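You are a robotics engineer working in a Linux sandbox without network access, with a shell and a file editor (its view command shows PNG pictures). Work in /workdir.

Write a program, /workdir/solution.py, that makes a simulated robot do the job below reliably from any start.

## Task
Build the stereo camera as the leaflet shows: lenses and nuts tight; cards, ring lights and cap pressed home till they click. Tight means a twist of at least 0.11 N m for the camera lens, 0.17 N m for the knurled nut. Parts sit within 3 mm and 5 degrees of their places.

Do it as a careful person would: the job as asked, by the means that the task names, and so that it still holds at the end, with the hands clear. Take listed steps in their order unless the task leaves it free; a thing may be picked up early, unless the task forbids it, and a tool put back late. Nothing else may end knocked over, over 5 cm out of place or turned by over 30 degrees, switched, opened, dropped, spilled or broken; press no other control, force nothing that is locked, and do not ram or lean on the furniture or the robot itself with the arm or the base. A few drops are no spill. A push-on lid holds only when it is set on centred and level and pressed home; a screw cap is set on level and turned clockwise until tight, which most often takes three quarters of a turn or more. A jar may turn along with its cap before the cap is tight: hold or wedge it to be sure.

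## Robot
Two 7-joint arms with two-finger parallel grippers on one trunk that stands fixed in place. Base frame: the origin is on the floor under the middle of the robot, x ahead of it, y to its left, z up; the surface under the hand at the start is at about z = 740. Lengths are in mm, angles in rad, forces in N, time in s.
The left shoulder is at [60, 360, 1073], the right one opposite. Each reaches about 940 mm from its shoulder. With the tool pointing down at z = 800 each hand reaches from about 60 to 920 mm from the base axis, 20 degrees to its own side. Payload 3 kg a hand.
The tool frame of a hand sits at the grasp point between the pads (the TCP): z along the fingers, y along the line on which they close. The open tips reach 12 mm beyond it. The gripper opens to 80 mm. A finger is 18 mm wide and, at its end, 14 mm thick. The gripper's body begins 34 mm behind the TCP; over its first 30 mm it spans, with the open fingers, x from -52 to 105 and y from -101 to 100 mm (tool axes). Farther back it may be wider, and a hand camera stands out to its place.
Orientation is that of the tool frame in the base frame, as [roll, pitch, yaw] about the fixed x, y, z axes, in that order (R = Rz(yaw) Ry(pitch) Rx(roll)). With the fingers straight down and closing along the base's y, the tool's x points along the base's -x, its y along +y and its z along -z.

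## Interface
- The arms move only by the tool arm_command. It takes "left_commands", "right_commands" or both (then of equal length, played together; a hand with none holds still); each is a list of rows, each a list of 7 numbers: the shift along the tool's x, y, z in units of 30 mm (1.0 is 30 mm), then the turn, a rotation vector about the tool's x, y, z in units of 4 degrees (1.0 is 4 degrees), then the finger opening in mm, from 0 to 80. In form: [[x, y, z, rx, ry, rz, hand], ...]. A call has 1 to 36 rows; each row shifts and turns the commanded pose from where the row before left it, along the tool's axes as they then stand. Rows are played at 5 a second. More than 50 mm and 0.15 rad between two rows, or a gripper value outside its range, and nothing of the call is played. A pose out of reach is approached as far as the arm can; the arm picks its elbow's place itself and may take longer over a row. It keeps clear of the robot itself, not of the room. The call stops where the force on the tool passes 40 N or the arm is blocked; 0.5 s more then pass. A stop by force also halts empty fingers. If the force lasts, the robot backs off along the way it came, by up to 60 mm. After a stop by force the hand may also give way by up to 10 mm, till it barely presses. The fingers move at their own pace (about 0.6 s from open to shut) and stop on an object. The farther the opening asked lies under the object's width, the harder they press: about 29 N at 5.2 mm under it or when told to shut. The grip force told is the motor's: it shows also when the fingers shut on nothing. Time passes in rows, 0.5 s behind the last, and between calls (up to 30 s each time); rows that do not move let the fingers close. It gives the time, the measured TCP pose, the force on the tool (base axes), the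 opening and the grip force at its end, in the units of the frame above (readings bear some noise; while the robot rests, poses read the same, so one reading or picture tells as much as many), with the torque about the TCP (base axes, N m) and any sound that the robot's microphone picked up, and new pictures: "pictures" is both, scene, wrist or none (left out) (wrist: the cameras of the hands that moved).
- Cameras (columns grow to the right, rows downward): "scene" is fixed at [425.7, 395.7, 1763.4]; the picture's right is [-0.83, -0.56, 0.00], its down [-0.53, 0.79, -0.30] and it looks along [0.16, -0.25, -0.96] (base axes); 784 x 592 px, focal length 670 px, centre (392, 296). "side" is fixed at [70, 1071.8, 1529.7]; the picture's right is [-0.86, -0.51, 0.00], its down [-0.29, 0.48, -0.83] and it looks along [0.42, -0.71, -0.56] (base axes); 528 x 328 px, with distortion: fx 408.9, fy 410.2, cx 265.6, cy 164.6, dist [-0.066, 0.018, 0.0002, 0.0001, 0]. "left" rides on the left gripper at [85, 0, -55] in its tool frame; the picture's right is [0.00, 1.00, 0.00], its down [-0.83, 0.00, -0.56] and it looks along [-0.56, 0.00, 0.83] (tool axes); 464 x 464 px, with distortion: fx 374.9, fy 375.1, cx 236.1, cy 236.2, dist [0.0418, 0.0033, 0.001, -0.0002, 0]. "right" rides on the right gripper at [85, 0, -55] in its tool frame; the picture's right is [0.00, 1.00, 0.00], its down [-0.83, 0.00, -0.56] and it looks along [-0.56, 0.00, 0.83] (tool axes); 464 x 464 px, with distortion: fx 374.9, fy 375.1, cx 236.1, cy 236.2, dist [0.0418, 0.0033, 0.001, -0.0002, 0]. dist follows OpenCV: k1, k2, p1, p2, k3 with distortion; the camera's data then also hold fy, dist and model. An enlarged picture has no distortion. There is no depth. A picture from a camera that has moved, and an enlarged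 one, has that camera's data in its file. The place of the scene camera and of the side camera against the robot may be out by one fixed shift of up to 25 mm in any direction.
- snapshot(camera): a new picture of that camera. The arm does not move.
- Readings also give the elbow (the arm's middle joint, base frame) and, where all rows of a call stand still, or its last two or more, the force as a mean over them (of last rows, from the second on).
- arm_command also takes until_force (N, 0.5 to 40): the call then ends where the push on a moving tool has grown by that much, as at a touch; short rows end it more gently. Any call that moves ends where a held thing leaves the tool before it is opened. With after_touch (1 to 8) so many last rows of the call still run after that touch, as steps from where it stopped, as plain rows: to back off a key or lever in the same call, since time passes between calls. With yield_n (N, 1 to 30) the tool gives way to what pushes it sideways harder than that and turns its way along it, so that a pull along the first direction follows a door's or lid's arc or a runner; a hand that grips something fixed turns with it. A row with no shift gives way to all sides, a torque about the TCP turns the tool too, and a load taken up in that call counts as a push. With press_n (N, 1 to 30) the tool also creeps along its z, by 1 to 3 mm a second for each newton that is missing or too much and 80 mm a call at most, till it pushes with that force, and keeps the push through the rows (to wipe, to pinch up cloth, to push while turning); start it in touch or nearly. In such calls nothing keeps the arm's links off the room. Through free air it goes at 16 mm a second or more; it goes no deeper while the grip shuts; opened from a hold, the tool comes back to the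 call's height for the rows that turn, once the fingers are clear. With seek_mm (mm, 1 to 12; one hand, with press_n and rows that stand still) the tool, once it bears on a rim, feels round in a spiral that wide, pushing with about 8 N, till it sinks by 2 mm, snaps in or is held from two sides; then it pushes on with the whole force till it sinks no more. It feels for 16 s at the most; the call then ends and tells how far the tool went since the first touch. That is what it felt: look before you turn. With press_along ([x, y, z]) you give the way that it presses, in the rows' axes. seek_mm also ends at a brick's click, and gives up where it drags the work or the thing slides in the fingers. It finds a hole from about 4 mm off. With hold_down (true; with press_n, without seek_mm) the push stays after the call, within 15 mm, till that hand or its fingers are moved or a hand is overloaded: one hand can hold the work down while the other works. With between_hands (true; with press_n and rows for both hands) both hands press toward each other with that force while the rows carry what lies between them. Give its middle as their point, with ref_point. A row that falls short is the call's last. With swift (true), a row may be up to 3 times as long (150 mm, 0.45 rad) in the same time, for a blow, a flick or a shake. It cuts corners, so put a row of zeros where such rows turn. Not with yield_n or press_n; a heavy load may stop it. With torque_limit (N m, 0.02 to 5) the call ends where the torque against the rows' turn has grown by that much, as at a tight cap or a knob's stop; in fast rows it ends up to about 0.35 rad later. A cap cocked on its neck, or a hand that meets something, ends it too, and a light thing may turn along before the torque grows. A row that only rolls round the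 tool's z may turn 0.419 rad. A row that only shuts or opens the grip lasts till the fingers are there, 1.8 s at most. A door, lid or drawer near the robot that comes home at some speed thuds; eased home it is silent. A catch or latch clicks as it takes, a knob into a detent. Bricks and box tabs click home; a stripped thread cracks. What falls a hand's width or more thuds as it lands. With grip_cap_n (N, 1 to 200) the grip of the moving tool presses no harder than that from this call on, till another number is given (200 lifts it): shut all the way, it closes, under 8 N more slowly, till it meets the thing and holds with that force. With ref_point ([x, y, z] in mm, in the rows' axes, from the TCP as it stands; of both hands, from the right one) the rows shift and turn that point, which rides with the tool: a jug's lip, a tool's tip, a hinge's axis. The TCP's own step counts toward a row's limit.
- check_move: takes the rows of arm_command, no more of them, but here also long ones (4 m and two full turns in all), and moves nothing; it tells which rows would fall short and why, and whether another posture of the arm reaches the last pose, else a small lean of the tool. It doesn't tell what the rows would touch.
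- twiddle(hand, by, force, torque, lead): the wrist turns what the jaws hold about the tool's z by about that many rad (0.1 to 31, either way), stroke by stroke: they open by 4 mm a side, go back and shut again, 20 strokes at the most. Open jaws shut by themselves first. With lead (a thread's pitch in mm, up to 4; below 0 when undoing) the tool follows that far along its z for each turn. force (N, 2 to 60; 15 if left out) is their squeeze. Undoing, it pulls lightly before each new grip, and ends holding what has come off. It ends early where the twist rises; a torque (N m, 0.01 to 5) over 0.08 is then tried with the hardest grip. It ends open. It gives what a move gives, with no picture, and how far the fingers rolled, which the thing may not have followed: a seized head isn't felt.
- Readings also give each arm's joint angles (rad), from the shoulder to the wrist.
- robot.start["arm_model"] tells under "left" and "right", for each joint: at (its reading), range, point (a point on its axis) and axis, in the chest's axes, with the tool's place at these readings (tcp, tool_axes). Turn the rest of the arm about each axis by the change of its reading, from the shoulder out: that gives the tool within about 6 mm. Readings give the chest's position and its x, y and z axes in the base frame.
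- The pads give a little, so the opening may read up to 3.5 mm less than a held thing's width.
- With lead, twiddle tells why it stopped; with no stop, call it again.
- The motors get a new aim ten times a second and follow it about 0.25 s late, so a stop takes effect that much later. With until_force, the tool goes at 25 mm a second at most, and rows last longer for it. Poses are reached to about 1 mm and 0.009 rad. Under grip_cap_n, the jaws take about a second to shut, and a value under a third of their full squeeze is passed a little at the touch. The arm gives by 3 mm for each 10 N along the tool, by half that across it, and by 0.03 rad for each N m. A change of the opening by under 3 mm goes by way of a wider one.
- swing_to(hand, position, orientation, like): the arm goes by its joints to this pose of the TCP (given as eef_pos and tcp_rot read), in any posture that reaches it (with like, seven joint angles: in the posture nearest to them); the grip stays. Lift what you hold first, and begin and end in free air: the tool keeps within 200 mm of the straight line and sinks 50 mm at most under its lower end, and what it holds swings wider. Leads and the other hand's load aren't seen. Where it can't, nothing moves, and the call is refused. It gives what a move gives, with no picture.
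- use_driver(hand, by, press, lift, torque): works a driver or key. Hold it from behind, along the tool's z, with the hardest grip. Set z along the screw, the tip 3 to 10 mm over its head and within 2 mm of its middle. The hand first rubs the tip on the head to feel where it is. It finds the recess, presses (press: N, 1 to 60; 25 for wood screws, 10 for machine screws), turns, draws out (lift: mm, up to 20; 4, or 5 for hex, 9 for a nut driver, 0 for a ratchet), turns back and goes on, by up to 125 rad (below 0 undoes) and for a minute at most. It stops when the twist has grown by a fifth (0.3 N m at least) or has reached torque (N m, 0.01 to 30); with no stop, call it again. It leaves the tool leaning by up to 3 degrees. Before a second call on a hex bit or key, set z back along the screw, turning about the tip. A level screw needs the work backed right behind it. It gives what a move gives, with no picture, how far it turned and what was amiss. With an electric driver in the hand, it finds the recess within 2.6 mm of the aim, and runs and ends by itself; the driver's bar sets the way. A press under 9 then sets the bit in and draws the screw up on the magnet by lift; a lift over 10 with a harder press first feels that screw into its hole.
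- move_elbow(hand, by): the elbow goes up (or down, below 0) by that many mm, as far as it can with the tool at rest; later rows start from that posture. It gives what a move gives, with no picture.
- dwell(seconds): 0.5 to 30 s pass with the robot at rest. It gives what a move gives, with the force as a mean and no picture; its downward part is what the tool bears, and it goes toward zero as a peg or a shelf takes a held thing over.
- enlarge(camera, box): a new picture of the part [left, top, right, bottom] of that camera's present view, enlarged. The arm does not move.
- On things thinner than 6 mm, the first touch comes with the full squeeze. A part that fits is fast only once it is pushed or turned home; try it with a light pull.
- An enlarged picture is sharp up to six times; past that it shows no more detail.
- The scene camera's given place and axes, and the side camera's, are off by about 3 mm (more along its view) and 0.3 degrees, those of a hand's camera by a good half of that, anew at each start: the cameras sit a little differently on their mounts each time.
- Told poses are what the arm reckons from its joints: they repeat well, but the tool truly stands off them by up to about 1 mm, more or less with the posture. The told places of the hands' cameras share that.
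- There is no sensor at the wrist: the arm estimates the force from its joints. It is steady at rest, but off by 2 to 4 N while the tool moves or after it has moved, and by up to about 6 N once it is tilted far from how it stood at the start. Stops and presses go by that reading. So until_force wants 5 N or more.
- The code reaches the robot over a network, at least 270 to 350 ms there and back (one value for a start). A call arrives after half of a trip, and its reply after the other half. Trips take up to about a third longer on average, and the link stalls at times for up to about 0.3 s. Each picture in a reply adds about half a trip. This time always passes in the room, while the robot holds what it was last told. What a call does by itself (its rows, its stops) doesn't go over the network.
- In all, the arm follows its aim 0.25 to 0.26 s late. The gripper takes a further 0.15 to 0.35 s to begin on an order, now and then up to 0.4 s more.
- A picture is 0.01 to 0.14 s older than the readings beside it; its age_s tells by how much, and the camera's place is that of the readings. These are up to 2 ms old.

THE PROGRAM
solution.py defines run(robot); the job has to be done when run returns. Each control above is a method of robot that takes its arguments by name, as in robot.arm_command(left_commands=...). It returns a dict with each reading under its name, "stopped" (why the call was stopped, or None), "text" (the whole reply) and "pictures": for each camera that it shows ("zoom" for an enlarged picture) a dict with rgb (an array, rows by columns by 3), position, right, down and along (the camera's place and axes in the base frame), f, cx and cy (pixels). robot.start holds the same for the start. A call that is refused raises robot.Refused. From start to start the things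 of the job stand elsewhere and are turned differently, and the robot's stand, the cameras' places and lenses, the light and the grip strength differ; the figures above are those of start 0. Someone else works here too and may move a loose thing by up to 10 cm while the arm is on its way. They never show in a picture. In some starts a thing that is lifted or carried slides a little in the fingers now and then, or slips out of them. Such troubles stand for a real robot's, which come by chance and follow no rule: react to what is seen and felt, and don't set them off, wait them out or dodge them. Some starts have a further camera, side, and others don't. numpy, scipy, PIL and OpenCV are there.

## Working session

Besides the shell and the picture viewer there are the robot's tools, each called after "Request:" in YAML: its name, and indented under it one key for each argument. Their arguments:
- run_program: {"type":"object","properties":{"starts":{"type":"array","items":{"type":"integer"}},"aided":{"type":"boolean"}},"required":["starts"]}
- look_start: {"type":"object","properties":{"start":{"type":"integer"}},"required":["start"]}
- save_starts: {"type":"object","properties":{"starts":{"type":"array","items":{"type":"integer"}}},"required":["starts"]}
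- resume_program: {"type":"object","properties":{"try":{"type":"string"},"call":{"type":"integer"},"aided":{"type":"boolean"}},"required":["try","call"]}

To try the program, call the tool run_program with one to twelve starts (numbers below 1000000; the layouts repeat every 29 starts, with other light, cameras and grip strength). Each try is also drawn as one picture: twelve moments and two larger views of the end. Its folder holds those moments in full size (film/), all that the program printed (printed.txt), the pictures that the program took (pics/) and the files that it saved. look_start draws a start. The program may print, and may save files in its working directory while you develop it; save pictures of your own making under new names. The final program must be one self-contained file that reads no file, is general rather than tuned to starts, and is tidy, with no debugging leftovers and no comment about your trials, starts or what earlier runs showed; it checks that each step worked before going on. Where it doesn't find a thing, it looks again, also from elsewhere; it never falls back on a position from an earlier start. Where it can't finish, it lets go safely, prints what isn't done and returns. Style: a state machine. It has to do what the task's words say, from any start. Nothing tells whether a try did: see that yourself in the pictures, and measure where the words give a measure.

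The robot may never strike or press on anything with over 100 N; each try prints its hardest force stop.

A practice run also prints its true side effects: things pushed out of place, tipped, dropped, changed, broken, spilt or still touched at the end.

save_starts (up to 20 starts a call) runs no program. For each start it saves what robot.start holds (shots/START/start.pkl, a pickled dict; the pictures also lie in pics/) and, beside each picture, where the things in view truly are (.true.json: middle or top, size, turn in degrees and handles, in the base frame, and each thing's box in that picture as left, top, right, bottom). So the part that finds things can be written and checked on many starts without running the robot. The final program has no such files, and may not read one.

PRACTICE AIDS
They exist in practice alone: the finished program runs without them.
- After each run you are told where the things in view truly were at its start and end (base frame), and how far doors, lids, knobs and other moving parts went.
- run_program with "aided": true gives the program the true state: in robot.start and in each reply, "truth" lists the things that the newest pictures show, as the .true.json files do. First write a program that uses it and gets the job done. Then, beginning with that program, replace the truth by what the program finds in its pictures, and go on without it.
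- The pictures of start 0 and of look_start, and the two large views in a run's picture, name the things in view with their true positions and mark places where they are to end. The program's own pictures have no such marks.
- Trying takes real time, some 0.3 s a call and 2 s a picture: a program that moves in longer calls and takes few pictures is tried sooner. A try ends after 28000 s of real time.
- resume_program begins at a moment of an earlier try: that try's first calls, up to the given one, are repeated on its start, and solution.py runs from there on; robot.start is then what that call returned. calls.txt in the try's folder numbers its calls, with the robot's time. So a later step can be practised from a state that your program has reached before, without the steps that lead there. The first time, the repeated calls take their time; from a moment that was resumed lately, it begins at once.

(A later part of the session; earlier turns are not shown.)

```bash
cd /workdir && cat src/c_survey.py; ls runs/015_start0 runs/015_start0/film | head -40; wc -l runs/015_start*/log.txt
```

```text
# ---------------------------------------------------------------------------------------------
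# Finding things on the table
# ---------------------------------------------------------------------------------------------

CELL = 4.0
GRID = np.dstack(np.meshgrid(np.arange(340, 1140, CELL), np.arange(-680, 840, CELL), indexing='ij'))
HIDDEN = -1
LEAFLET_WIDTH, LEAFLET_SLOPE, LEAFLET_HEIGHT = 410.0, 60.0, 270.0

# The colours told apart in wide views, each with the least share of its full depth that counts.
HUES = {'table': 0.9, 'grey': 1.0, 'red': 0.45, 'orange': 0.8, 'gold': 0.6, 'yellow': 0.7,
        'green': 0.6, 'blue': 0.9, 'purple': 0.55}
MARKS = {
    'base': ('grey', 'black', 'green', 'blue'), 'hood': ('yellow', 'gold'), 'green card': ('green',),
    'blue card': ('blue',), 'ring light': ('grey',), 'projector': ('gold', 'yellow'),
    'cube': ('red',), 'filter': ('purple',), 'cap': ('orange',), 'nut': ('grey',), 'lens': ('black',),
}
SYMMETRY = {'base': 360, 'hood': 180, 'green card': 180, 'blue card': 180, 'projector': 180, 'cube': 90}


def is_any(labels, *colours):
    return np.isin(labels, [COLOURS.index(name) for name in colours])


def sort_colours(view):
    """Labels each pixel with a colour, taking the table's blue as the measure of the light."""
    tones = view.tones
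    bluish = (tones[..., 2] - tones[..., 0] > 0.3) & (tones[..., 1] - tones[..., 0] > 0.15)
    if bluish.mean() > 0.05:
        tones = tones - np.median(tones[bluish], axis=0) + TONES[0]
    chroma, misfits = np.diff(tones, axis=2), []
    for name, palest in HUES.items():
        hue = np.diff(TONES[COLOURS.index(name)])
        depth = np.clip(chroma @ hue / (hue @ hue), palest, 1.2)
        misfits.append(np.linalg.norm(chroma - depth[..., None] * hue, axis=2))
    labels = np.array([COLOURS.index(name) for name in HUES])[np.argmin(misfits, axis=0)]
    shade = cv2.morphologyEx(tones[..., 1], cv2.MORPH_BLACKHAT, np.ones((45, 45), np.uint8))
    dark = (shade * misfits[0] > 0.055) & (tones[..., 2] < TONES[0, 2] - 0.3)
    labels[dark & is_any(labels, 'table', 'grey', 'blue')] = COLOURS.index('black')
    return labels


def leaflet_board(foot, yaw, width):
    """The leaflet on its stand; it leans away from the robot along `yaw`."""
    cuts = np.linspace(0, LEAFLET_HEIGHT / np.sin(np.radians(LEAFLET_SLOPE)), 25)
    return Thing('leaflet', np.array([*foot, TABLE]), turn(Z, yaw) @ turn(Y, 90 - LEAFLET_SLOPE),
                 [block('white', 30, width, low, high, x=15) for low, high in zip(cuts, cuts[1:])])


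class Survey:
    """Wide views of the table, and the search for things in them."""

    def __init__(self, views):
        self.views, self.labels = views, [sort_colours(view) for view in views]
        for view, labels in zip(self.views, self.labels):
            coarse = np.dstack(np.meshgrid(*[np.arange(2, n, 4) for n in labels.shape[::-1]]))
            hand = is_any(view.render(coarse.reshape(-1, 2), [])[0], 'hand')
            hand = cv2.dilate(hand.reshape(coarse.shape[:2]).astype(np.uint8), np.ones((3, 3)))
            labels[cv2.resize(hand, labels.shape[::-1], interpolation=cv2.INTER_NEAREST) > 0] = HIDDEN
        self.tabletop = self._tabletop()

    def _tabletop(self):
        """The cells of the grid that lie within the outline of the table."""
        bare = (self.share(('table',), TABLE) > 0.6).astype(np.uint8)
        bare = cv2.morphologyEx(bare, cv2.MORPH_OPEN, np.ones((7, 7), np.uint8))
        patches = cv2.findContours(bare, cv2.RETR_EXTERNAL, cv2.CHAIN_APPROX_SIMPLE)[0]
        if patches:
            cv2.fillConvexPoly(bare, cv2.convexHull(max(patches, key=cv2.contourArea)), 2)
        return cv2.erode(bare, np.ones((5, 5), np.uint8)) == 2

    def explain(self, thing, pad=2.0):
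        """Blanks out a thing that has been found, so that it is not taken for another."""
        for view, labels in zip(self.views, self.labels):
            mask = np.zeros(labels.shape, np.uint8)
            for solid in thing.solids:
                pixels, depth = view.project(thing.to_room(solid.grown(pad).edges(X * 1e3, 3.0)[0]))
                if (depth > 10).any():
                    cv2.fillConvexPoly(mask, cv2.convexHull(pixels[depth > 10].astype(np.int32)), 1)
            labels[mask > 0] = HIDDEN

    def share(self, colours, z):
        """For each cell of the grid at height z, the share of views that show these colours."""
        marked, seen = np.zeros((2, *GRID.shape[:2]), np.float32)
        for view, labels in zip(self.views, self.labels):
            pixels = view.project(np.dstack([GRID, np.full(GRID.shape[:2], z)]))[0]
            masks = np.dstack([is_any(labels, *colours), labels != HIDDEN])
            flat = cv2.remap(cv2.blur(masks.astype(np.float32), (3, 3)),
                             pixels.clip(-9, 9999).astype(np.float32), None, cv2.INTER_LINEAR)
            marked, seen = marked + flat[..., 0], seen + flat[..., 1]
        return marked / np.maximum(seen, 0.5)

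    def spots(self, model, count):
        """The likeliest places and turns for a thing, judged by its colours alone."""
        share = self.share(MARKS[model.kind], model.middle[2])
        length, width = np.ptp(model.outline(), axis=0)[:2] / 2
        is_long = length > 50
        if not is_long:
            length = width = (length + width) / 2 + 1
        size = int((length + 20) / CELL)
        cells = np.dstack(np.meshgrid(*[np.arange(-size, size + 1) * CELL] * 2, indexing='ij'))
        yaws, answers = np.arange(0, 180, 5) if is_long else [0], []
        for yaw in yaws:
            own = np.abs(cells @ turn(Z, yaw)[:2, :2])
            off = (own - [length, width]).max(2) if is_long else np.linalg.norm(own, axis=2) - length
            core, rim = off < 0, (off > 5) & (off < 20)
            kernel = core / core.sum() - 0.9 * rim / rim.sum()
            answers.append(cv2.filter2D(share, -1, kernel.astype(np.float32)))
        best, which = np.max(answers, axis=0) * self.tabletop, np.argmax(answers, axis=0)
        for _ in range(count):
            cell = np.unravel_index(best.argmax(), best.shape)
            if best[cell] < 0.1:
                return
            yield GRID[cell], yaws[which[cell]] if is_long else None
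            best[np.linalg.norm(GRID - GRID[cell], axis=2) < 22] = 0

    def best_view(self, thing, scene):
        """The view that shows the thing most fully and largest."""
        def merit(view):
            pixels, depth = view.project(thing.outline(10.0))
            free = view.inside(pixels, 6) & (view.render(pixels, scene)[1] > depth - 15)
            return free.mean() ** 4 * view.focal / np.linalg.norm(thing.middle - view.eye)
        return max(self.views, key=merit)

    def colour_match(self, thing):
        """How well the views show the thing's main colour on it and table around it."""
        main = max(thing.solids, key=lambda s: np.prod(s.half) * (s.colour != 'black')).colour
        main = 'black' if thing.kind == 'lens' else main
        inner, outer = [], []
        for view, labels in zip(self.views, self.labels):
            corners = view.project(thing.outline())[0]
            margin = 10 * view.focal / np.linalg.norm(thing.middle - view.eye)
            pixels = np.linspace(corners.min(0) - margin, corners.max(0) + margin, 40)
            pixels = np.dstack(np.meshgrid(*pixels.T)).reshape(-1, 2)
            pixels = pixels[view.inside(pixels)]
            seen = labels[tuple(np.rint(pixels[:, ::-1]).astype(int).T)]
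            colour = view.render(pixels, [thing])[0][seen != HIDDEN]
            marked = is_any(seen[seen != HIDDEN], *MARKS[thing.kind])
            inner += list(marked[is_any(colour, main)])
            outer += list(marked[is_any(colour, 'table')])
        if min(len(inner), len(outer)) < 15:
            return 0.0
        return float(np.clip((np.mean(inner) - 1.5 * np.mean(outer)) / 0.6, 0, 1))

    def confirm(self, thing, scene, spread, degrees):
        """Fits a thing in its best view and tells how well its edges match."""
        view = self.best_view(thing, scene)
        score, count = fit([view], [thing], scene, on_table(thing, spread, degrees))
        return score * min(1.0, count / (150 if thing.bounds.half[0] > 100 else 20))

    def find(self, model, wanted, scene):
        """Up to `wanted` further things that rest as `model` does, each with how sure it is."""
        found = []
        for place, yaw in self.spots(model, wanted + 3) if wanted else ():
            period = SYMMETRY.get(model.kind, 360) if model.axes[2, 2] > 0.9 else 360
            if yaw is not None:
                yaws, spread, degrees = np.arange(yaw, yaw + period, 180), 9, 2.5
            else:
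                yaws, spread, degrees = [0] if model.looks_round else range(0, period, 30), 6, 8
            tries = []
            for angle in yaws:
                thing = model.placed(model.position + [*(place - model.middle[:2]), 0], model.axes)
                thing.shift(swivel(Z, angle), thing.middle)
                tries.append((self.confirm(thing, scene, spread, degrees), thing))
            score, thing = max(tries, key=lambda item: item[0])
            found.append((self.colour_match(thing) * np.sqrt(score), thing))
            found.sort(key=lambda item: -item[0])
            found = [item for k, item in enumerate(found) if all(
                item[1].distance(other.middle[None])[0] > 6 for _, other in found[:k])]
            if sum(sure > 0.8 for sure, _ in found) >= wanted:
                break
        return found[:wanted]

    def leaflet(self):
        """The leaflet, found by the line where its paper meets the table."""
        paper = self.share(('grey',), TABLE) > 0.6
        table = self.share(('table',), TABLE) > 0.6
        wide = cv2.blur(paper.astype(np.float32), (15, 15)) > 0.5
        points = GRID[np.roll(table, 2, 0) & paper & np.roll(wide, -7, 0) & (GRID[..., 0] > 820)]
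        lines = [(yaw, x, own[np.abs(own[:, 0] - x) < 5, 1])
                 for yaw in np.arange(-30, 30.1, 1.0) for own in [points @ turn(Z, yaw)[:2, :2]]
                 for x in np.unique(np.round(own[:, 0] / CELL) * CELL)]
        yaw, x, along = max(lines, key=lambda line: len(line[2]), default=(0, 0, []))
        if len(along) < 15:
            return None
        foot = turn(Z, yaw)[:2, :2] @ [x - 2, (along.min() + along.max()) / 2]
        return leaflet_board(foot, yaw, max(np.ptp(along), 2 * LEAFLET_WIDTH - np.ptp(along)))
runs/015_start0:
calls.txt
film
film.png
log.txt
pics
printed.txt
solution.py
views.pkl

runs/015_start0/film:
00_0s.png
01_50s.png
02_86s.png
03_145s.png
04_242s.png
05_345s.png
06_536s.png
07_703s.png
08_868s.png
09_1073s.png
10_1252s.png
11_1546s.png
  1118 runs/015_start0/log.txt
   330 runs/015_start11/log.txt
   633 runs/015_start2/log.txt
   616 runs/015_start8/log.txt
  2697 total
```

```bash
cd /workdir && grep -n "^==\|^!!" runs/015_start0/log.txt | awk '{printf "%s ", $0; if (NR%4==0) print ""}' | cut -c1-220 | head -24; echo; awk '/^== screw/{c++} c==1' runs/015_start0/log.txt | head -30 | cut -c1-260
```

```text
1:== survey 0.0 0 17:== calibrate 18.2 0 32:== choose 45.4 0 34:== approach 45.4 0 
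38:== grasp 49.6 0 42:== carry 55.7 0 49:== set_down 58.9 0 53:== press 65.5 0 
55:== release 68.1 0 56:== inspect 68.1 0 62:== choose 71.2 1 64:== approach 71.2 1 
68:== grasp 74.4 1 72:== carry 80.4 1 79:== set_down 83.7 1 83:== press 90.3 1 
85:== release 92.9 1 86:== inspect 92.9 1 92:== choose 95.9 2 94:== approach 95.9 2 
98:== grasp 99.9 2 102:== carry 107.0 2 109:== set_down 110.3 2 113:== release 117.3 2 
114:== inspect 117.3 2 120:== choose 120.4 3 122:== approach 120.4 3 126:== grasp 123.5 3 
130:== carry 129.9 3 137:== set_down 132.9 3 142:== release 141.7 3 143:== inspect 141.7 3 
149:== choose 144.8 4 151:== approach 144.8 4 155:== grasp 149.3 4 159:== carry 157.0 4 
166:== set_down 160.5 4 170:== release 167.7 4 171:== inspect 167.7 4 177:== choose 170.8 5 
179:== approach 170.8 5 184:== grasp 176.9 5 188:== carry 183.7 5 196:== set_down 187.9 5 
200:== screw 193.8 5 212:== release 252.8 5 213:== inspect 252.8 5 220:== choose 258.5 6 
222:== approach 258.5 6 227:== grasp 268.0 6 231:== carry 274.5 6 236:== set_down 278.2 6 
240:== release 284.1 6 242:== choose 287.4 6 244:== approach 287.4 6 248:== grasp 290.9 6 
252:== carry 297.1 6 260:== set_down 300.2 6 264:== screw 306.3 6 280:== release 383.2 6 
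281:== inspect 383.2 6 288:== choose 388.9 7 290:== sight 388.9 7 295:== approach 392.8 7 
299:== grasp 395.7 7 303:== carry 403.2 7 308:== set_down 406.3 7 312:== release 415.0 7 
313:== inspect 415.0 7 317:== choose 418.1 8 319:== approach 418.1 8 323:== grasp 422.1 8 
327:== carry 428.2 8 332:== set_down 432.7 8 336:== release 438.4 8 338:== choose 441.7 8 
340:== approach 441.7 8 345:== grasp 448.1 8 349:== carry 454.1 8 356:== set_down 457.2 8 
360:== screw 463.8 8 378:!! screw Setback the right arm was stopped: stopped in row 3 (right hand): the force on the tool passed its limit at 40 N (the readings are from after the stop); the commanded pose is now the mea
418:== calibrate 633.3 8 420:== choose 633.3 8 422:== approach 633.3 8 427:== grasp 641.6 8 
431:== carry 647.8 8 436:== set_down 651.1 8 440:== release 657.2 8 442:== choose 660.5 8 
444:== approach 660.5 8 449:== grasp 666.9 8 453:== carry 673.5 8 460:== set_down 676.6 8 

== screw 193.8 5
   . 108 201.9 r 36 {'press': 4} [556.7, 105.7, 816.1] F [-1.1, 2.3, 3.4] Tz 0.0 w 29.0 28.8 
   . 109 203.3 r 3 {'press': 4} [556.7, 106.1, 816.1] F [-0.1, 1.2, 3.8] Tz -0.13 w 29.0 29.0 
   . 110 210.6 r 29  [555.8, 106.3, 814.3] F [-1.2, 1.8, 2.0] Tz 0.01 w 29.2 10.9 
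   . 111 218.0 r 29  [555.6, 106.1, 814.1] F [-0.9, 1.5, 0.6] Tz -0.05 w 29.2 11.1 
   . 112 225.5 r 29  [555.9, 105.8, 813.9] F [-0.5, 1.6, 1.9] Tz -0.01 w 29.2 11.1 
   . 113 233.6 r 31 {'grip_': 24} [555.3, 105.7, 814.5] F [-1.6, -0.3, 0.5] Tz 0.03 w 29.0 21.9 
   . 114 235.0 r 1  [555.3, 105.7, 814.5] F [-2.0, -1.4, 0.3] Tz -0.08 w 37.0 0.0 
   . 115 242.5 r 31 {'grip_': 24} [555.2, 105.7, 814.6] F [1.2, 2.2, 0.3] Tz 0.16 w 29.0 21.4 
   . 116 243.9 r 1  [555.3, 105.5, 814.6] F [-1.0, 0.1, 1.0] Tz -0.07 w 37.0 0.0 
   . 117 251.4 r 31 {'grip_': 24} [555.5, 105.5, 814.5] F [-0.4, -1.7, 2.4] Tz 0.05 w 29.0 22.5 
   . 118 252.8 r 1  [555.4, 105.6, 814.5] F [0.6, -0.3, 0.1] Tz -0.09 w 37.0 0.0 
== release 252.8 5
== inspect 252.8 5
   . 119 258.5 r 24  [556.3, 104.3, 874.8] F [-0.6, 2.0, 0.7] Tz -0.22 w 37.0 0.0 
   look 29 [556.3, 104.3, 874.8, 213.69, 0.4, -0.21]
      fit locate_assembly base 6 score 0.51 n 444 moved [-0.64, 0.02, 0.0] [0.0, 0.0, -0.85] at [558.64, 180.19, 739.57] 87.8 truth [559.0, 180.0, 752.0] yaw 88.0 tilt 0 foot 740.0
      fit locate_assembly base 6 score 0.51 n 444 moved [0.06, -0.01, 0.01] [0.0, 0.0, -0.05] at [558.7, 180.18, 739.58] 87.7 truth [559.0, 180.0, 752.0] yaw 88.0 tilt 0 foot 740.0
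      fit locate_assembly cube 1 score 0.22 n 59 moved [-0.02, -0.03, 0.0] [0.0, 0.0, 0.0] at [555.58, 105.39, 751.58] 87.7 truth [556.0, 105.0, 771.0] yaw 86.0 tilt 0 foot 752.0
      fit inspect lens 1 score 0.60 n 175 moved [0.1, -0.15, -0.27] [0.0, 0.0, 0.0] at [555.68, 105.24, 784.31] 87.7 truth [556.0, 105.0, 801.0] yaw 155.0 tilt 0 foot 785.0
== choose 258.5 6
   plan left lens relocate 29.2 [606.07, -230.85, 771.38, -225.0, 10.0, 0.0] -> [652.0, 208.0, 771.38, -165.0, 10.0, 0.0] cost 10.77 cpu 0.36
== approach 258.5 6
   . 121 263.7 r 15  [417.6, -570.7, 1037.7] F [-1.2, 2.1, 1.5] Tz -0.05 w 37.0 0.0 
   . 122 268.0 l 16  [604.4, -231.2, 847.7] F [0.3, -1.8, -0.8] Tz -0.09 w 42.8 0.1 
   look 30 [604.4, -231.2, 847.7, -224.97, 10.03, 0.26]
      fit approach lens 1 score 0.67 n 176 moved [-0.61, -2.85, 0.0] [0.0, 0.0, 0.0] at [605.45, -233.71, 740.0] 0.0 truth [605.0, -233.0, 755.0] yaw -65.0 tilt 0 foot 740.0
== grasp 268.0 6
   . 125 270.7 l 4  [604.7, -234.4, 791.8] F [-1.2, -1.9, 0.2] Tz -0.01 w 42.8 0.0 
   . 126 272.4 l 4 {'until': 10} [604.9, -234.2, 770.9] F [-1.0, -2.5, 1.6] Tz 0.06 w 42.8 0.2 
```

```bash
cd /workdir && sed -n 264,280p runs/015_start0/log.txt | cut -c1-200; sed -n 356,380p runs/015_start0/log.txt | cut -c1-260; echo; grep -n "^== screw\|^!!" runs/015_start2/log.txt | cut -c1-150
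```

```text
== screw 306.3 6
   . 145 314.4 l 36 {'press': 4} [561.0, 254.6, 816.6] F [0.9, -0.2, 4.0] Tz 0.12 w 29.0 29.0 
   . 146 315.8 l 3 {'press': 4} [560.8, 254.8, 816.6] F [0.7, -0.7, 4.0] Tz 0.0 w 29.0 29.0 
   . 147 323.1 l 29  [560.6, 255.1, 814.7] F [-1.2, -0.1, 0.7] Tz 0.07 w 29.2 11.4 
   . 148 330.3 l 29  [561.1, 255.0, 814.7] F [-0.8, -0.1, 0.5] Tz -0.07 w 29.4 11.6 
   . 149 337.6 l 29  [561.1, 255.1, 814.8] F [-0.9, -1.6, 0.5] Tz 0.04 w 29.4 11.2 
   . 150 345.3 l 31 {'grip_': 24} [561.7, 255.5, 816.2] F [-0.8, -1.9, 1.9] Tz 0.23 w 29.0 21.5 
   . 151 346.8 l 1  [561.8, 255.5, 815.2] F [-0.6, -1.9, 0.2] Tz 0.13 w 36.8 0.0 
   . 152 354.4 l 31 {'grip_': 24} [560.8, 255.6, 815.4] F [-2.1, 0.0, 2.9] Tz 0.23 w 29.0 22.7 
   . 153 355.9 l 1  [560.8, 255.6, 814.1] F [-0.6, 0.5, -0.4] Tz -0.08 w 37.0 0.0 
   . 154 363.5 l 31 {'grip_': 24} [561.3, 255.8, 815.2] F [-1.6, 0.1, 2.0] Tz 0.2 w 29.0 21.9 
   . 155 365.0 l 1  [561.3, 255.7, 814.1] F [-0.3, -1.0, -0.6] Tz 0.14 w 37.0 0.0 
   . 156 372.5 l 31 {'grip_': 24} [561.3, 256.0, 815.1] F [0.6, -0.8, -0.7] Tz 0.17 w 29.0 22.8 
   . 157 374.2 l 1  [561.3, 256.0, 815.1] F [0.1, -1.2, -1.2] Tz 0.1 w 37.0 0.1 
   . 158 381.7 l 31 {'grip_': 24} [561.3, 256.1, 815.0] F [0.3, -0.8, -0.4] Tz 0.15 w 29.0 22.9 
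   . 159 383.2 l 1  [561.3, 256.1, 815.0] F [-0.7, -1.9, -0.5] Tz -0.12 w 37.0 0.0 
== release 383.2 6
== set_down 457.2 8
   . 198 460.1 r 4  [550.3, 41.5, 800.4] F [-2.5, 0.7, 0.0] Tz -0.1 w 24.2 29.0 
   . 199 461.6 r 3 {'until': 9} [550.4, 41.1, 788.0] F [-0.6, -2.0, 1.4] Tz -0.1 w 24.2 28.9 
   . 200 463.8 r 8 {'until': 6} [550.1, 40.8, 780.1] F [-1.6, 0.8, 2.4] Tz -0.11 w 23.9 28.2 ["stopped in row 7 (right hand): force; the commanded pose now lies on the row's line, as far along as t"]
== screw 463.8 8
   . 201 467.4 r 12 {'press': 4} [550.7, 40.6, 780.1] F [-2.0, 1.7, 5.5] Tz -0.31 w 23.9 29.1 
   . 202 477.0 r 33  [548.7, 40.3, 774.1] F [-2.8, -3.8, 0.0] Tz -0.13 w 23.9 11.3 
   . 203 487.0 r 33  [548.3, 40.5, 775.1] F [-1.5, -1.3, 1.1] Tz -0.17 w 24.6 13.6 
   . 204 497.3 r 33  [547.2, 41.3, 775.1] F [-4.4, -2.3, 2.6] Tz -0.18 w 23.9 10.4 
   . 205 506.9 r 33  [548.6, 41.6, 775.6] F [-0.3, -2.8, 0.8] Tz -0.25 w 24.6 14.0 
   . 206 517.1 r 33  [547.8, 41.6, 775.3] F [-2.2, -1.4, 0.3] Tz -0.37 w 23.9 11.1 
   . 207 526.8 r 33  [547.8, 41.3, 775.1] F [-3.5, -2.7, -1.1] Tz -0.2 w 24.6 14.0 
   . 208 536.1 r 33  [547.3, 42.0, 775.3] F [-2.2, -2.0, 1.7] Tz -0.26 w 23.9 11.3 
   . 209 545.8 r 33  [547.9, 42.0, 775.3] F [-3.0, -2.1, 0.6] Tz -0.21 w 24.6 13.2 
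   . 210 555.8 r 33  [547.6, 41.5, 775.4] F [-4.4, -1.5, 0.2] Tz -0.12 w 23.9 10.4 
   . 211 562.1 r 21 {'grip_': 29} [548.8, 42.2, 774.6] F [-1.0, -2.6, 1.6] Tz -0.01 w 24.2 29.2 
   . 212 563.5 r 1  [548.5, 43.2, 774.9] F [-0.4, 0.8, 0.4] Tz -0.07 w 32.2 0.0 
   . 213 568.9 r 21 {'grip_': 29} [548.4, 41.5, 775.1] F [-2.0, -1.0, 0.0] Tz -0.08 w 23.9 29.1 
   . 214 570.9 r 1  [548.5, 41.6, 775.2] F [-2.0, 0.2, -0.3] Tz -0.25 w 32.0 0.1 
   . 215 576.4 r 21 {'grip_': 29} [548.1, 41.3, 774.6] F [-1.6, -1.4, 0.3] Tz -0.1 w 24.2 28.8 
   . 216 577.8 r 1  [548.2, 41.3, 774.7] F [-1.1, -0.6, 0.5] Tz -0.2 w 32.2 0.0 
   . 217 579.3 r 21 {'grip_': 29} [544.6, 42.4, 772.1] F [-1.3, -0.8, 1.5] Tz -0.16 w 32.2 0.0 ['stops so far: 1, the hardest at 40 N', 'stopped in row 3 (right hand): the force on the tool passed its limit at 40 N (the readings are from after the stop); the c
!! screw Setback the right arm was stopped: stopped in row 3 (right hand): the force on the tool passed its limit at 40 N (the readings are from after the stop); the commanded pose is now the measured one 
== recover 579.3 8
   . 218 581.2 l 3  [422.4, 570.1, 1039.6] F [0.1, -1.8, 0.8] Tz 0.08 w 39.8 0.0 ['stops so far: 1, the hardest at 40 N']

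198:== screw 187.0 5
239:== screw 265.1 6
339:== screw 433.6 8
431:== screw 687.3 9
463:!! screw Setback the right arm was stopped: stopped in row 5 (right hand): the force on the tool passed its limit at 40 N (the readings are from a
507:!! choose Setback there is no way to fetch a nut 
531:!! choose Setback there is no way to fetch a nut 
555:!! choose Setback there is no way to fetch a nut 
579:!! choose Setback there is no way to fetch a nut 
603:!! choose Setback there is no way to fetch a nut 
627:!! choose Setback there is no way to fetch a nut 
```

```bash
cd /workdir && sed -n 335,372p runs/015_start2/log.txt | cut -c1-170; sed -n 427,464p runs/015_start2/log.txt | cut -c1-170; grep -n "plan .* nut" runs/015_start2/log.txt runs/015_start0/log.txt | head -8
```

```text
== set_down 426.9 8
   . 186 429.7 l 4  [699.7, 226.2, 800.1] F [-2.5, -0.4, 1.8] Tz 0.25 w 24.2 28.9 
   . 187 431.2 l 3 {'until': 9} [699.9, 226.4, 787.3] F [-0.3, -0.9, -0.8] Tz 0.21 w 24.2 28.7 
   . 188 433.6 l 8 {'until': 6} [700.1, 226.9, 779.7] F [-0.8, -0.8, 1.4] Tz 0.28 w 23.8 29.2 ["stopped in row 8 (left hand): force; the commanded pose now lies on the ro
== screw 433.6 8
   . 189 436.9 l 12 {'press': 4} [701.1, 226.7, 779.5] F [-2.9, -0.9, 3.8] Tz 0.08 w 23.8 28.6 
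   . 190 446.6 l 33  [700.5, 227.2, 774.8] F [-1.0, -0.5, 0.5] Tz 0.09 w 24.6 7.1 
   . 191 456.4 l 33  [700.4, 226.7, 775.8] F [-2.0, -3.0, 3.1] Tz 0.14 w 24.2 6.8 
   . 192 465.9 l 33  [700.7, 227.7, 775.1] F [-2.7, 0.0, 4.1] Tz -0.01 w 24.9 7.8 
   . 193 475.0 l 33  [700.0, 227.5, 775.3] F [-4.1, -0.8, 3.6] Tz 0.16 w 24.2 7.3 
   . 194 484.2 l 33  [700.9, 227.8, 775.7] F [-3.3, -0.8, 3.3] Tz 0.16 w 24.6 7.8 
   . 195 494.0 l 33  [700.9, 228.0, 775.0] F [-1.5, 0.4, 3.4] Tz 0.1 w 24.2 6.7 
   . 196 503.2 l 33  [700.5, 228.0, 775.3] F [-1.9, -1.3, 3.3] Tz 0.07 w 24.2 4.8 
   . 197 512.9 l 33  [699.7, 228.0, 775.1] F [-5.8, -0.6, 2.9] Tz 0.08 w 24.0 7.0 
   . 198 523.1 l 33  [700.4, 228.0, 775.2] F [-2.3, -0.2, 2.3] Tz 0.04 w 24.2 5.2 
   . 199 529.7 l 21 {'grip_': 29} [700.5, 227.7, 773.6] F [-2.7, 2.8, -0.8] Tz 0.34 w 24.2 28.4 
   . 200 532.4 l 1  [701.0, 227.0, 774.8] F [-0.5, -0.1, 0.4] Tz 0.35 w 32.1 0.0 
   . 201 537.8 l 21 {'grip_': 29} [700.2, 227.7, 773.8] F [-1.7, 1.1, 1.3] Tz 0.04 w 23.8 29.1 
   . 202 539.2 l 1  [700.6, 227.5, 774.0] F [-0.4, 0.1, 1.2] Tz 0.06 w 32.8 0.1 
   . 203 544.6 l 21 {'grip_': 29} [701.4, 228.3, 774.2] F [-0.3, 1.9, 1.1] Tz 0.39 w 23.8 28.8 
   . 204 546.4 l 1  [701.0, 226.9, 774.4] F [-0.1, -0.6, 2.2] Tz 0.21 w 32.6 0.1 
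   . 205 551.8 l 21 {'grip_': 29} [700.8, 227.3, 775.0] F [-2.7, -0.8, 2.4] Tz 0.18 w 24.2 28.9 
   . 206 553.3 l 1  [701.6, 226.5, 774.8] F [-1.3, -0.7, 0.4] Tz 0.23 w 32.1 0.0 
   . 207 559.5 l 21 {'grip_': 29} [700.5, 227.3, 774.7] F [-2.8, 3.8, 2.5] Tz 0.17 w 24.2 29.0 
   . 208 561.5 l 1  [700.6, 227.2, 774.7] F [-0.6, -0.6, 0.4] Tz 0.23 w 32.1 0.1 
   . 209 567.0 l 21 {'grip_': 29} [700.8, 226.5, 774.8] F [-2.7, 1.8, 0.2] Tz 0.13 w 24.2 29.2 
   . 210 568.4 l 1  [701.4, 225.5, 774.9] F [-1.7, 0.6, 0.5] Tz -0.01 w 32.1 0.0 
   . 211 573.9 l 21 {'grip_': 29} [700.7, 226.5, 774.9] F [-0.4, -0.8, -0.3] Tz 0.11 w 24.2 28.8 
   . 212 575.6 l 1  [700.6, 226.4, 774.8] F [-0.7, -1.4, -0.3] Tz -0.01 w 32.1 0.2 
   . 213 581.1 l 21 {'grip_': 29} [701.0, 226.8, 774.8] F [-0.8, -1.4, 0.3] Tz 0.07 w 24.2 29.1 
   . 214 582.5 l 1  [701.1, 226.9, 774.8] F [-0.2, -1.3, 1.2] Tz 0.04 w 32.1 0.1 
   . 215 587.9 l 21 {'grip_': 29} [700.7, 226.4, 774.7] F [-1.4, 0.7, 0.6] Tz 0.34 w 24.2 29.4 
   . 216 589.4 l 1  [700.8, 226.4, 774.7] F [-0.6, 0.8, 0.2] Tz 0.24 w 32.1 0.1 
   . 217 594.6 l 21 {'grip_': 29} [700.8, 226.7, 775.1] F [-1.6, 1.4, 0.8] Tz 0.15 w 24.2 29.5 
   . 218 597.2 l 1  [700.8, 226.7, 775.2] F [0.6, -0.6, 0.1] Tz -0.03 w 32.1 0.1 
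   . 219 602.4 l 21 {'grip_': 29} [700.4, 226.0, 774.8] F [-2.3, 1.2, 0.8] Tz 0.18 w 24.2 28.7 
   . 220 603.8 l 1  [700.4, 226.0, 774.8] F [-1.4, -0.3, 0.7] Tz 0.14 w 32.1 0.1 
   . 221 609.2 l 21 {'grip_': 29} [700.6, 226.6, 775.2] F [-2.4, 1.6, 3.5] Tz 0.3 w 24.2 29.0 
   . 251 668.2 r 8 {'until': 6} [699.9, -54.8, 779.3] F [-1.2, 0.6, 1.6] Tz 0.09 w 23.8 29.4 ["stopped in row 7 (right hand): force; the commanded pose now lies on the ro
   . 252 670.0 r 5 {'until': 12} [699.9, -54.8, 779.3] F [-1.2, -0.5, 2.2] Tz 0.1 w 23.8 29.4 ["stopped in row 5 (right hand): force; the commanded pose now lies on the r
   . 253 687.3 r 3 {'press': 9, 'seek_': 3} [698.1, -53.4, 778.5] F [-2.9, -6.6, 6.4] Tz -0.13 w 23.8 28.8 ['the right tool went since the first touch: [-1.6, 1.3, -0.7]'
   STALE
== screw 687.3 9
   . 254 690.6 r 12 {'press': 4} [695.7, -53.1, 778.5] F [2.2, -1.5, 5.6] Tz 0.01 w 23.8 28.4 
   . 255 700.5 r 33  [692.4, -51.6, 772.9] F [-1.6, -1.5, -0.9] Tz 0.13 w 24.2 7.0 
   . 256 710.9 r 33  [694.7, -53.1, 772.8] F [-3.1, -1.8, 0.7] Tz -0.01 w 24.6 8.2 
   . 257 720.1 r 33  [695.1, -53.6, 773.1] F [-2.2, 2.0, 0.7] Tz -0.14 w 24.2 6.3 
   . 258 730.2 r 33  [694.9, -54.4, 772.9] F [-2.7, -2.8, -1.5] Tz 0.09 w 24.6 8.1 
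   . 259 739.7 r 33  [694.8, -53.2, 772.9] F [-2.3, 1.3, -1.6] Tz 0.02 w 24.2 6.4 
   . 260 749.5 r 33  [695.2, -54.4, 773.3] F [-2.1, -2.3, 0.5] Tz -0.03 w 24.2 7.4 
   . 261 759.0 r 33  [694.6, -53.4, 773.6] F [-1.8, -2.3, 1.3] Tz 0.16 w 24.4 7.6 
   . 262 768.3 r 33  [695.3, -54.2, 773.3] F [-5.2, 0.3, 0.6] Tz 0.04 w 24.2 6.6 
   . 263 777.7 r 33  [695.0, -53.5, 772.8] F [-2.3, 1.2, -1.0] Tz 0.05 w 24.2 6.4 
   . 264 783.3 r 21 {'grip_': 29} [695.8, -54.6, 773.8] F [-2.6, 2.4, -0.3] Tz -0.12 w 24.2 29.0 
   . 265 784.8 r 1  [695.8, -54.6, 773.7] F [-2.3, -1.2, -0.1] Tz -0.01 w 32.1 0.0 
   . 266 790.3 r 21 {'grip_': 29} [695.5, -54.5, 773.6] F [-0.3, 0.0, 0.5] Tz 0.15 w 23.8 28.8 
   . 267 791.7 r 1  [696.0, -55.4, 773.4] F [-0.6, -1.2, -0.1] Tz 0.13 w 32.8 0.1 
   . 268 797.2 r 21 {'grip_': 29} [696.3, -54.7, 772.7] F [-1.4, 0.6, -0.3] Tz 0.1 w 24.2 29.3 
   . 269 798.6 r 1  [696.6, -55.1, 772.7] F [-0.9, -1.8, -0.2] Tz 0.04 w 32.1 0.1 
   . 270 804.0 r 21 {'grip_': 29} [696.5, -54.9, 772.7] F [-2.7, -1.3, 0.2] Tz 0.05 w 24.2 29.3 
   . 271 805.5 r 1  [696.7, -55.0, 772.9] F [-2.5, -1.8, -0.2] Tz -0.09 w 32.1 0.1 
   . 272 810.9 r 21 {'grip_': 29} [696.6, -54.8, 772.7] F [-2.0, 0.9, -0.8] Tz 0.12 w 24.2 29.5 
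   . 273 812.4 r 1  [697.0, -55.0, 773.0] F [-1.2, -1.6, -1.1] Tz 0.03 w 32.1 0.0 
   . 274 817.8 r 21 {'grip_': 29} [696.8, -55.1, 772.8] F [-2.8, 0.1, 1.0] Tz -0.03 w 24.2 28.7 
   . 275 819.2 r 1  [696.9, -55.2, 772.9] F [-2.9, 0.0, 0.7] Tz -0.1 w 32.1 0.1 
   . 276 824.7 r 21 {'grip_': 29} [696.8, -55.3, 773.1] F [-4.4, -1.9, -0.3] Tz 0.14 w 24.2 29.2 
   . 277 826.8 r 1  [696.8, -55.3, 773.1] F [-2.2, -0.8, -0.4] Tz 0.03 w 32.1 0.1 
   . 278 832.3 r 21 {'grip_': 29} [696.8, -55.3, 772.7] F [-4.7, -0.2, 1.4] Tz 0.22 w 24.2 28.3 
   . 279 834.2 r 1  [696.8, -55.3, 772.6] F [-1.5, -0.2, -1.3] Tz -0.01 w 32.1 0.0 
   . 280 839.6 r 21 {'grip_': 29} [697.2, -54.4, 772.5] F [-3.7, 2.3, -0.3] Tz 0.13 w 24.2 28.8 
   . 281 841.1 r 1  [697.1, -54.5, 772.4] F [-2.9, 0.4, -0.6] Tz -0.04 w 32.1 0.0 
   . 282 846.5 r 21 {'grip_': 29} [696.9, -54.8, 772.6] F [-3.1, 1.4, 0.8] Tz 0.07 w 24.2 28.4 
   . 283 847.9 r 1  [696.9, -54.8, 772.6] F [-0.6, -0.5, 0.9] Tz -0.03 w 32.1 0.1 
   . 284 849.6 r 21 {'grip_': 29} [698.8, -55.1, 772.8] F [-1.6, -1.0, 0.6] Tz -0.12 w 32.1 0.2 ['stops so far: 1, the hardest at 40 N', 'stopped in row 5 (right hand): t
!! screw Setback the right arm was stopped: stopped in row 5 (right hand): the force on the tool passed its limit at 40 N (the readings are from after the stop); the comm
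== recover 849.6 9
runs/015_start2/log.txt:319:   plan left nut step 24.2 [834.56, 401.71, 757.23, -30.0, -26.0, 0.0] -> [700.57, 226.9, 774.36, -51.82, -26.0, 0.0] cost 8.32 cpu 0.08
runs/015_start2/log.txt:384:   plan left nut relocate 24.2 [609.82, 338.84, 754.5, -50.0, 0.0, 0.0] -> [556.0, -56.0, 754.5, -90.0, 0.0, 0.0] cost 16.32 cpu 0.39
runs/015_start2/log.txt:405:   plan right nut step 24.2 [556.77, -56.13, 757.23, 59.84, -26.0, 0.0] -> [699.21, -55.19, 773.85, 127.87, -26.0, 0.0] cost 8.29 cpu 0.06
runs/015_start0/log.txt:318:   plan left nut relocate 24.2 [571.44, 479.77, 754.5, -30.0, 0.0, 0.0] -> [628.0, -80.0, 754.5, -80.0, 0.0, 0.0] cost 16.25 cpu 0.78
runs/015_start0/log.txt:339:   plan right nut step 24.2 [628.08, -79.13, 757.23, 60.39, -26.0, 0.0] -> [551.35, 39.71, 774.17, 125.01, -26.0, 0.0] cost 8.24 cpu 0.12
runs/015_start0/log.txt:421:   plan left nut relocate 24.2 [658.85, 308.94, 754.5, -10.0, 0.0, 0.0] -> [604.0, -104.0, 754.5, -90.0, 0.0, 0.0] cost 16.39 cpu 0.43
runs/015_start0/log.txt:443:   plan right nut step 24.2 [604.11, -104.12, 757.23, 60.07, -26.0, 0.0] -> [548.3, 40.72, 774.03, 124.64, -26.0, 0.0] cost 8.24 cpu 0.07
runs/015_start0/log.txt:525:   plan right nut step 24.2 [604.54, -101.59, 757.23, 60.0, -26.0, 0.0] -> [548.15, 40.84, 774.01, 124.65, -26.0, 0.0] cost 8.24 cpu 0.07
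```

```bash
cd /workdir && sed -n 198,206p runs/015_start0/calls.txt | cut -c1-200; grep -n "torque_limit" exp*.py lib*.py | head; grep -rn "torque_limit" runs/*/solution.py | cut -c1-160 | sort -u -t: -k3 | head
```

```text
198 460.1 s arm_command
199 461.6 s arm_command
200 463.8 s arm_command
201 467.4 s arm_command
202 477.0 s arm_command
203 487.0 s arm_command
204 497.3 s arm_command
205 506.9 s arm_command
206 517.1 s arm_command
runs/011_start0/solution.py:57:            r=R.to(yaw=-70,turn=20).run('turn',torque_limit=0.08); R.tr('camera lens','base')
runs/011_start0/solution.py:90:        r=L.to(yaw=mid-40,turn=8.4).run('turn',torque_limit=(0.2,0.15,0.3)[v])
```

```bash
cd /workdir && grep -n "^!!" runs/015_start8/log.txt | cut -c1-200 | head -3; awk '/^== choose/{s=""} {s=s"\n"$0} /^!!/{print s; exit}' runs/015_start8/log.txt | cut -c1-230
```

```text
213:!! screw Setback the right arm was stopped: stopped in row 31 (right hand): the held thing left the tool; the commanded pose is now the measured one 
272:!! carry Setback the base is not where it was 
347:!! carry Setback the base is not where it was 

== choose 203.4 5
   plan right lens step 29.2 [780.82, -341.92, 770.0, 45.0, 0.0, 0.0] -> [618.21, -68.75, 815.86, 195.28, 0.0, 0.0] cost 0.43 cpu 0.08
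== approach 203.4 5
   . 101 206.4 r 5  [780.7, -342.5, 843.7] F [1.3, -0.2, -0.2] Tz -0.06 w 41.8 0.3 
   look 27 [780.7, -342.5, 843.7, 45.07, -0.17, 0.03]
      fit approach lens 1 score 0.74 n 173 moved [1.38, -1.67, 0.0] [0.0, 0.0, 0.0] at [782.2, -343.6, 740.0] 0.0 truth [782.0, -344.0, 755.0] yaw -113.0 tilt 0 foot 740.0
== grasp 206.4 5
   . 104 209.0 r 4  [781.8, -343.4, 790.8] F [0.4, 0.0, 1.0] Tz 0.07 w 41.8 0.0 
   . 105 210.9 r 5 {'until': 10} [782.4, -343.3, 769.0] F [0.7, -0.3, 1.5] Tz 0.12 w 41.8 0.1 
   . 106 212.6 r 2 {'grip_': 200} [782.3, -343.4, 769.2] F [0.6, -0.2, 1.5] Tz 0.08 w 29.1 27.6 
== carry 212.6 5
   . 107 216.6 r 16  [618.1, -68.5, 861.2] F [0.0, -0.6, 0.2] Tz 0.03 w 29.1 27.2 
   look 28 [618.1, -68.5, 861.2, 195.24, 0.11, -0.21]
      fit measure_load lens 1 score 0.58 n 139 moved [-0.4, -0.62, 0.08] [0.01, -0.03, -0.0] at [617.73, -69.0, 831.28] 150.2 truth [619.0, -69.0, 847.0] yaw 37.0 tilt 0 foot 832.0
      fit measure_load lens 1 score 0.58 n 139 moved [-0.17, -0.54, 0.13] [0.13, -0.47, 0.0] at [617.96, -68.92, 831.33] 150.2 truth [619.0, -69.0, 847.0] yaw 37.0 tilt 0 foot 832.0
      fit locate_assembly base 6 score 0.58 n 560 moved [-0.06, -0.17, 0.0] [0.0, 0.0, 0.07] at [611.98, -143.66, 740.86] -94.6 truth [612.0, -144.0, 752.0] yaw -95.0 tilt 0 foot 740.0
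      fit locate_assembly base 6 score 0.64 n 560 moved [-0.27, -0.2, -0.7] [0.0, 0.0, 0.03] at [611.7, -143.86, 740.16] -94.6 truth [612.0, -144.0, 752.0] yaw -95.0 tilt 0 foot 740.0
      fit locate_assembly cube 1 score 0.48 n 225 moved [-0.04, 0.05, 0.0] [0.0, 0.0, -0.0] at [617.7, -69.05, 752.16] -94.6 truth [619.0, -69.0, 771.0] yaw 175.0 tilt 0 foot 752.0
== set_down 216.6 5
   . 109 218.7 r 2  [618.1, -68.3, 838.7] F [0.0, -0.2, 0.0] Tz -0.05 w 29.1 27.4 
   . 110 220.2 r 3 {'until': 9} [617.7, -68.2, 826.3] F [1.1, -0.2, 1.0] Tz 0.17 w 29.1 26.9 
   . 111 222.5 r 8 {'until': 6} [618.3, -68.9, 816.9] F [1.4, -0.2, 2.2] Tz 0.06 w 29.1 27.6 ["stopped in row 7 (right hand): force; the commanded pose now lies on the row's line, as far along as t"]
== screw 222.5 5
   . 112 230.6 r 36 {'press': 4} [617.4, -69.9, 816.4] F [0.9, 2.3, 5.0] Tz -0.02 w 29.1 27.3 
   . 113 232.1 r 3 {'press': 4} [617.8, -69.8, 816.3] F [1.8, 0.9, 4.9] Tz -0.19 w 29.1 26.8 
   . 114 240.0 r 29  [617.1, -70.5, 815.1] F [0.7, -1.2, 1.2] Tz -0.13 w 29.6 7.0 
   . 115 247.4 r 29  [616.4, -70.2, 815.1] F [3.2, -0.7, -0.4] Tz -0.02 w 29.6 4.9 
   . 116 254.7 r 29  [616.4, -70.8, 814.9] F [2.1, 0.4, 0.2] Tz -0.12 w 29.4 4.9 
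   . 117 262.6 r 31 {'grip_': 24} [616.2, -69.9, 815.0] F [3.4, 3.5, -0.3] Tz 0.41 w 29.3 23.6 
   . 118 264.0 r 1  [615.9, -70.7, 814.2] F [1.0, 0.9, -0.4] Tz 0.02 w 37.0 0.1 
   . 119 271.5 r 31 {'grip_': 24} [616.0, -72.3, 816.1] F [0.8, 0.5, -0.2] Tz -0.04 w 0.0 7.7 ['stopped in row 31 (right hand): the held thing left the tool; the commanded pose is now the measured one']
!! screw Setback the right arm was stopped: stopped in row 31 (right hand): the held thing left the tool; the commanded pose is now the measured one 
```

```bash
cd /workdir && grep -n "^!!" runs/015_start11/log.txt | cut -c1-200 | head -12; awk '/^== choose/{s=""} {s=s"\n"$0} /^!!/{print s; exit}' runs/015_start11/log.txt | cut -c1-230
```

```text
83:!! set_down Setback the blue card has left the fingers 
125:!! choose Setback there is no way to fetch a blue card 
168:!! choose Setback there is no way to fetch a blue card 
211:!! choose Setback there is no way to fetch a blue card 
254:!! choose Setback there is no way to fetch a blue card 
297:!! choose Setback there is no way to fetch a blue card 
324:!! survey Setback the left arm fell short 

== choose 76.4 1
   plan left blue card step 9.7 [823.09, 369.08, 784.0, 2.13, 0.0, 0.0] -> [732.25, 3.9, 790.93, -0.42, 0.0, 0.0] cost 0.77 cpu 0.02
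== approach 76.4 1
   . 42 79.3 l 6  [821.8, 370.4, 844.3] F [-1.2, 1.8, -0.7] Tz 0.11 w 22.6 0.1 
   look 15 [821.8, 370.4, 844.3, 1.98, 0.0, -0.15]
      fit approach blue card 1 score 0.98 n 118 moved [0.56, 1.33, 0.0] [0.0, 0.0, -2.17] at [823.66, 370.41, 745.0] 90.0 truth [825.0, 370.0, 769.0] yaw -90.0 tilt 0 foot 745.0
== grasp 79.3 1
   . 45 82.0 l 3  [823.9, 369.4, 813.9] F [-2.1, 2.9, 2.2] Tz 0.14 w 22.6 0.0 
   . 46 84.1 l 6 {'until': 10} [823.8, 369.3, 784.5] F [-1.3, 2.2, -0.6] Tz 0.13 w 22.6 0.2 
   . 47 85.7 l 2 {'grip_': 200} [823.6, 369.8, 784.3] F [-0.8, 2.0, -1.5] Tz 0.17 w 9.5 30.6 
== carry 85.7 1
   . 48 89.0 l 12  [732.3, 2.0, 870.1] F [0.0, 1.2, -2.4] Tz 0.27 w 9.5 29.8 
   look 16 [732.3, 2.0, 870.1, -0.49, -0.11, 0.09]
      fit measure_load blue card 1 score 0.93 n 63 moved [0.12, 0.93, -0.04] [-0.0, -0.0, -0.12] at [732.5, 2.99, 831.06] 89.4 truth [733.0, 2.0, 855.0] yaw -90.0 tilt 0 foot 831.0
      fit measure_load blue card 1 score 0.94 n 63 moved [1.03, 0.91, -0.88] [-0.01, -0.85, -0.12] at [733.41, 2.98, 830.22] 89.4 truth [733.0, 2.0, 855.0] yaw -90.0 tilt 0 foot 831.0
      fit locate_assembly base 2 score 0.75 n 516 moved [0.34, 0.54, 0.0] [0.0, 0.0, 0.04] at [732.87, 41.94, 739.93] -90.4 truth [734.0, 40.0, 752.0] yaw -90.0 tilt 0 foot 740.0
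      fit locate_assembly base 2 score 0.75 n 516 moved [0.02, 0.0, -0.04] [0.0, 0.0, 0.0] at [732.89, 41.94, 739.89] -90.4 truth [734.0, 40.0, 752.0] yaw -90.0 tilt 0 foot 740.0
== set_down 89.0 1
   . 50 91.5 l 4  [733.1, 3.6, 818.2] F [-1.5, -0.6, -0.1] Tz 0.11 w 0.0 23.1 
   . 51 92.5 l 3 {'until': 9} [733.1, 3.8, 818.4] F [-1.5, -0.8, -1.3] Tz 0.21 w 0.0 23.5 ['stopped in row 1 (left hand): the held thing left the tool; the commanded pose is now the measured one']
   . 52 96.9 l 17 {'until': 6} [732.7, 4.2, 785.9] F [-2.1, 1.6, 1.5] Tz 0.25 w 0.0 23.9 
!! set_down Setback the blue card has left the fingers 
```

```bash
cd /workdir && cat mont.py; cat viewdata.py | head -30; cat runs/015_start8/printed.txt | cut -c1-200 | head -20
```

```text
import sys, cv2, numpy as np
def mont(files, out, cols, scale=1.0, label=True):
    ims=[]
    for f in files:
        im=cv2.imread(f) if isinstance(f,str) else f
        im=cv2.resize(im,None,fx=scale,fy=scale,interpolation=cv2.INTER_AREA if scale<1 else cv2.INTER_CUBIC)
        if label and isinstance(f,str): cv2.putText(im,'/'.join(f.split('/')[-3:]).replace('/pics',''),(3,12),0,0.4,(0,0,255),1)
        ims.append(im)
    h=max(i.shape[0] for i in ims); w=max(i.shape[1] for i in ims)
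    rows=(len(ims)+cols-1)//cols
    M=np.zeros((rows*h,cols*w,3),np.uint8)
    for k,im in enumerate(ims):
        M[k//cols*h:k//cols*h+im.shape[0],k%cols*w:k%cols*w+im.shape[1]]=im
    cv2.imwrite(out,M)
if __name__=='__main__':
    mont(sys.argv[4:],sys.argv[1],int(sys.argv[2]),float(sys.argv[3]))
import pickle,sys,numpy as np,cv2
from mont import mont
d=pickle.load(open('runs/009_start%s/data.pkl'%sys.argv[1],'rb'))
ims=[]
for tag,h,q,p in d['pics']:
    if (tag=='survey')==(sys.argv[2]=='s'):
        im=p['rgb'][:,:,::-1].copy(); cv2.putText(im,tag[-8:]+' %d'%p['f'],(5,20),0,.7,(255,0,255),2); ims.append(im)
mont(ims,'v/m.png',int(sys.argv[3]),float(sys.argv[4]))
Setback: the right arm was stopped: stopped in row 31 (right hand): the held thing left the tool; the commanded pose is now the measured one
Setback: the base is not where it was
Setback: the base is not where it was
Setback: the base is not where it was
Setback: the base is not where it was
Setback: the right arm was stopped: stopped in row 9 (right hand): the held thing left the tool; the commanded pose is now the measured one
Setback: there is no way to fetch a lens
Not done: lens
Not done: lens
Not done: hood
Not done: nut
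Not done: nut
Not done: filter
Not done: filter
Not done: ring light
Not done: ring light
Not done: cap
```

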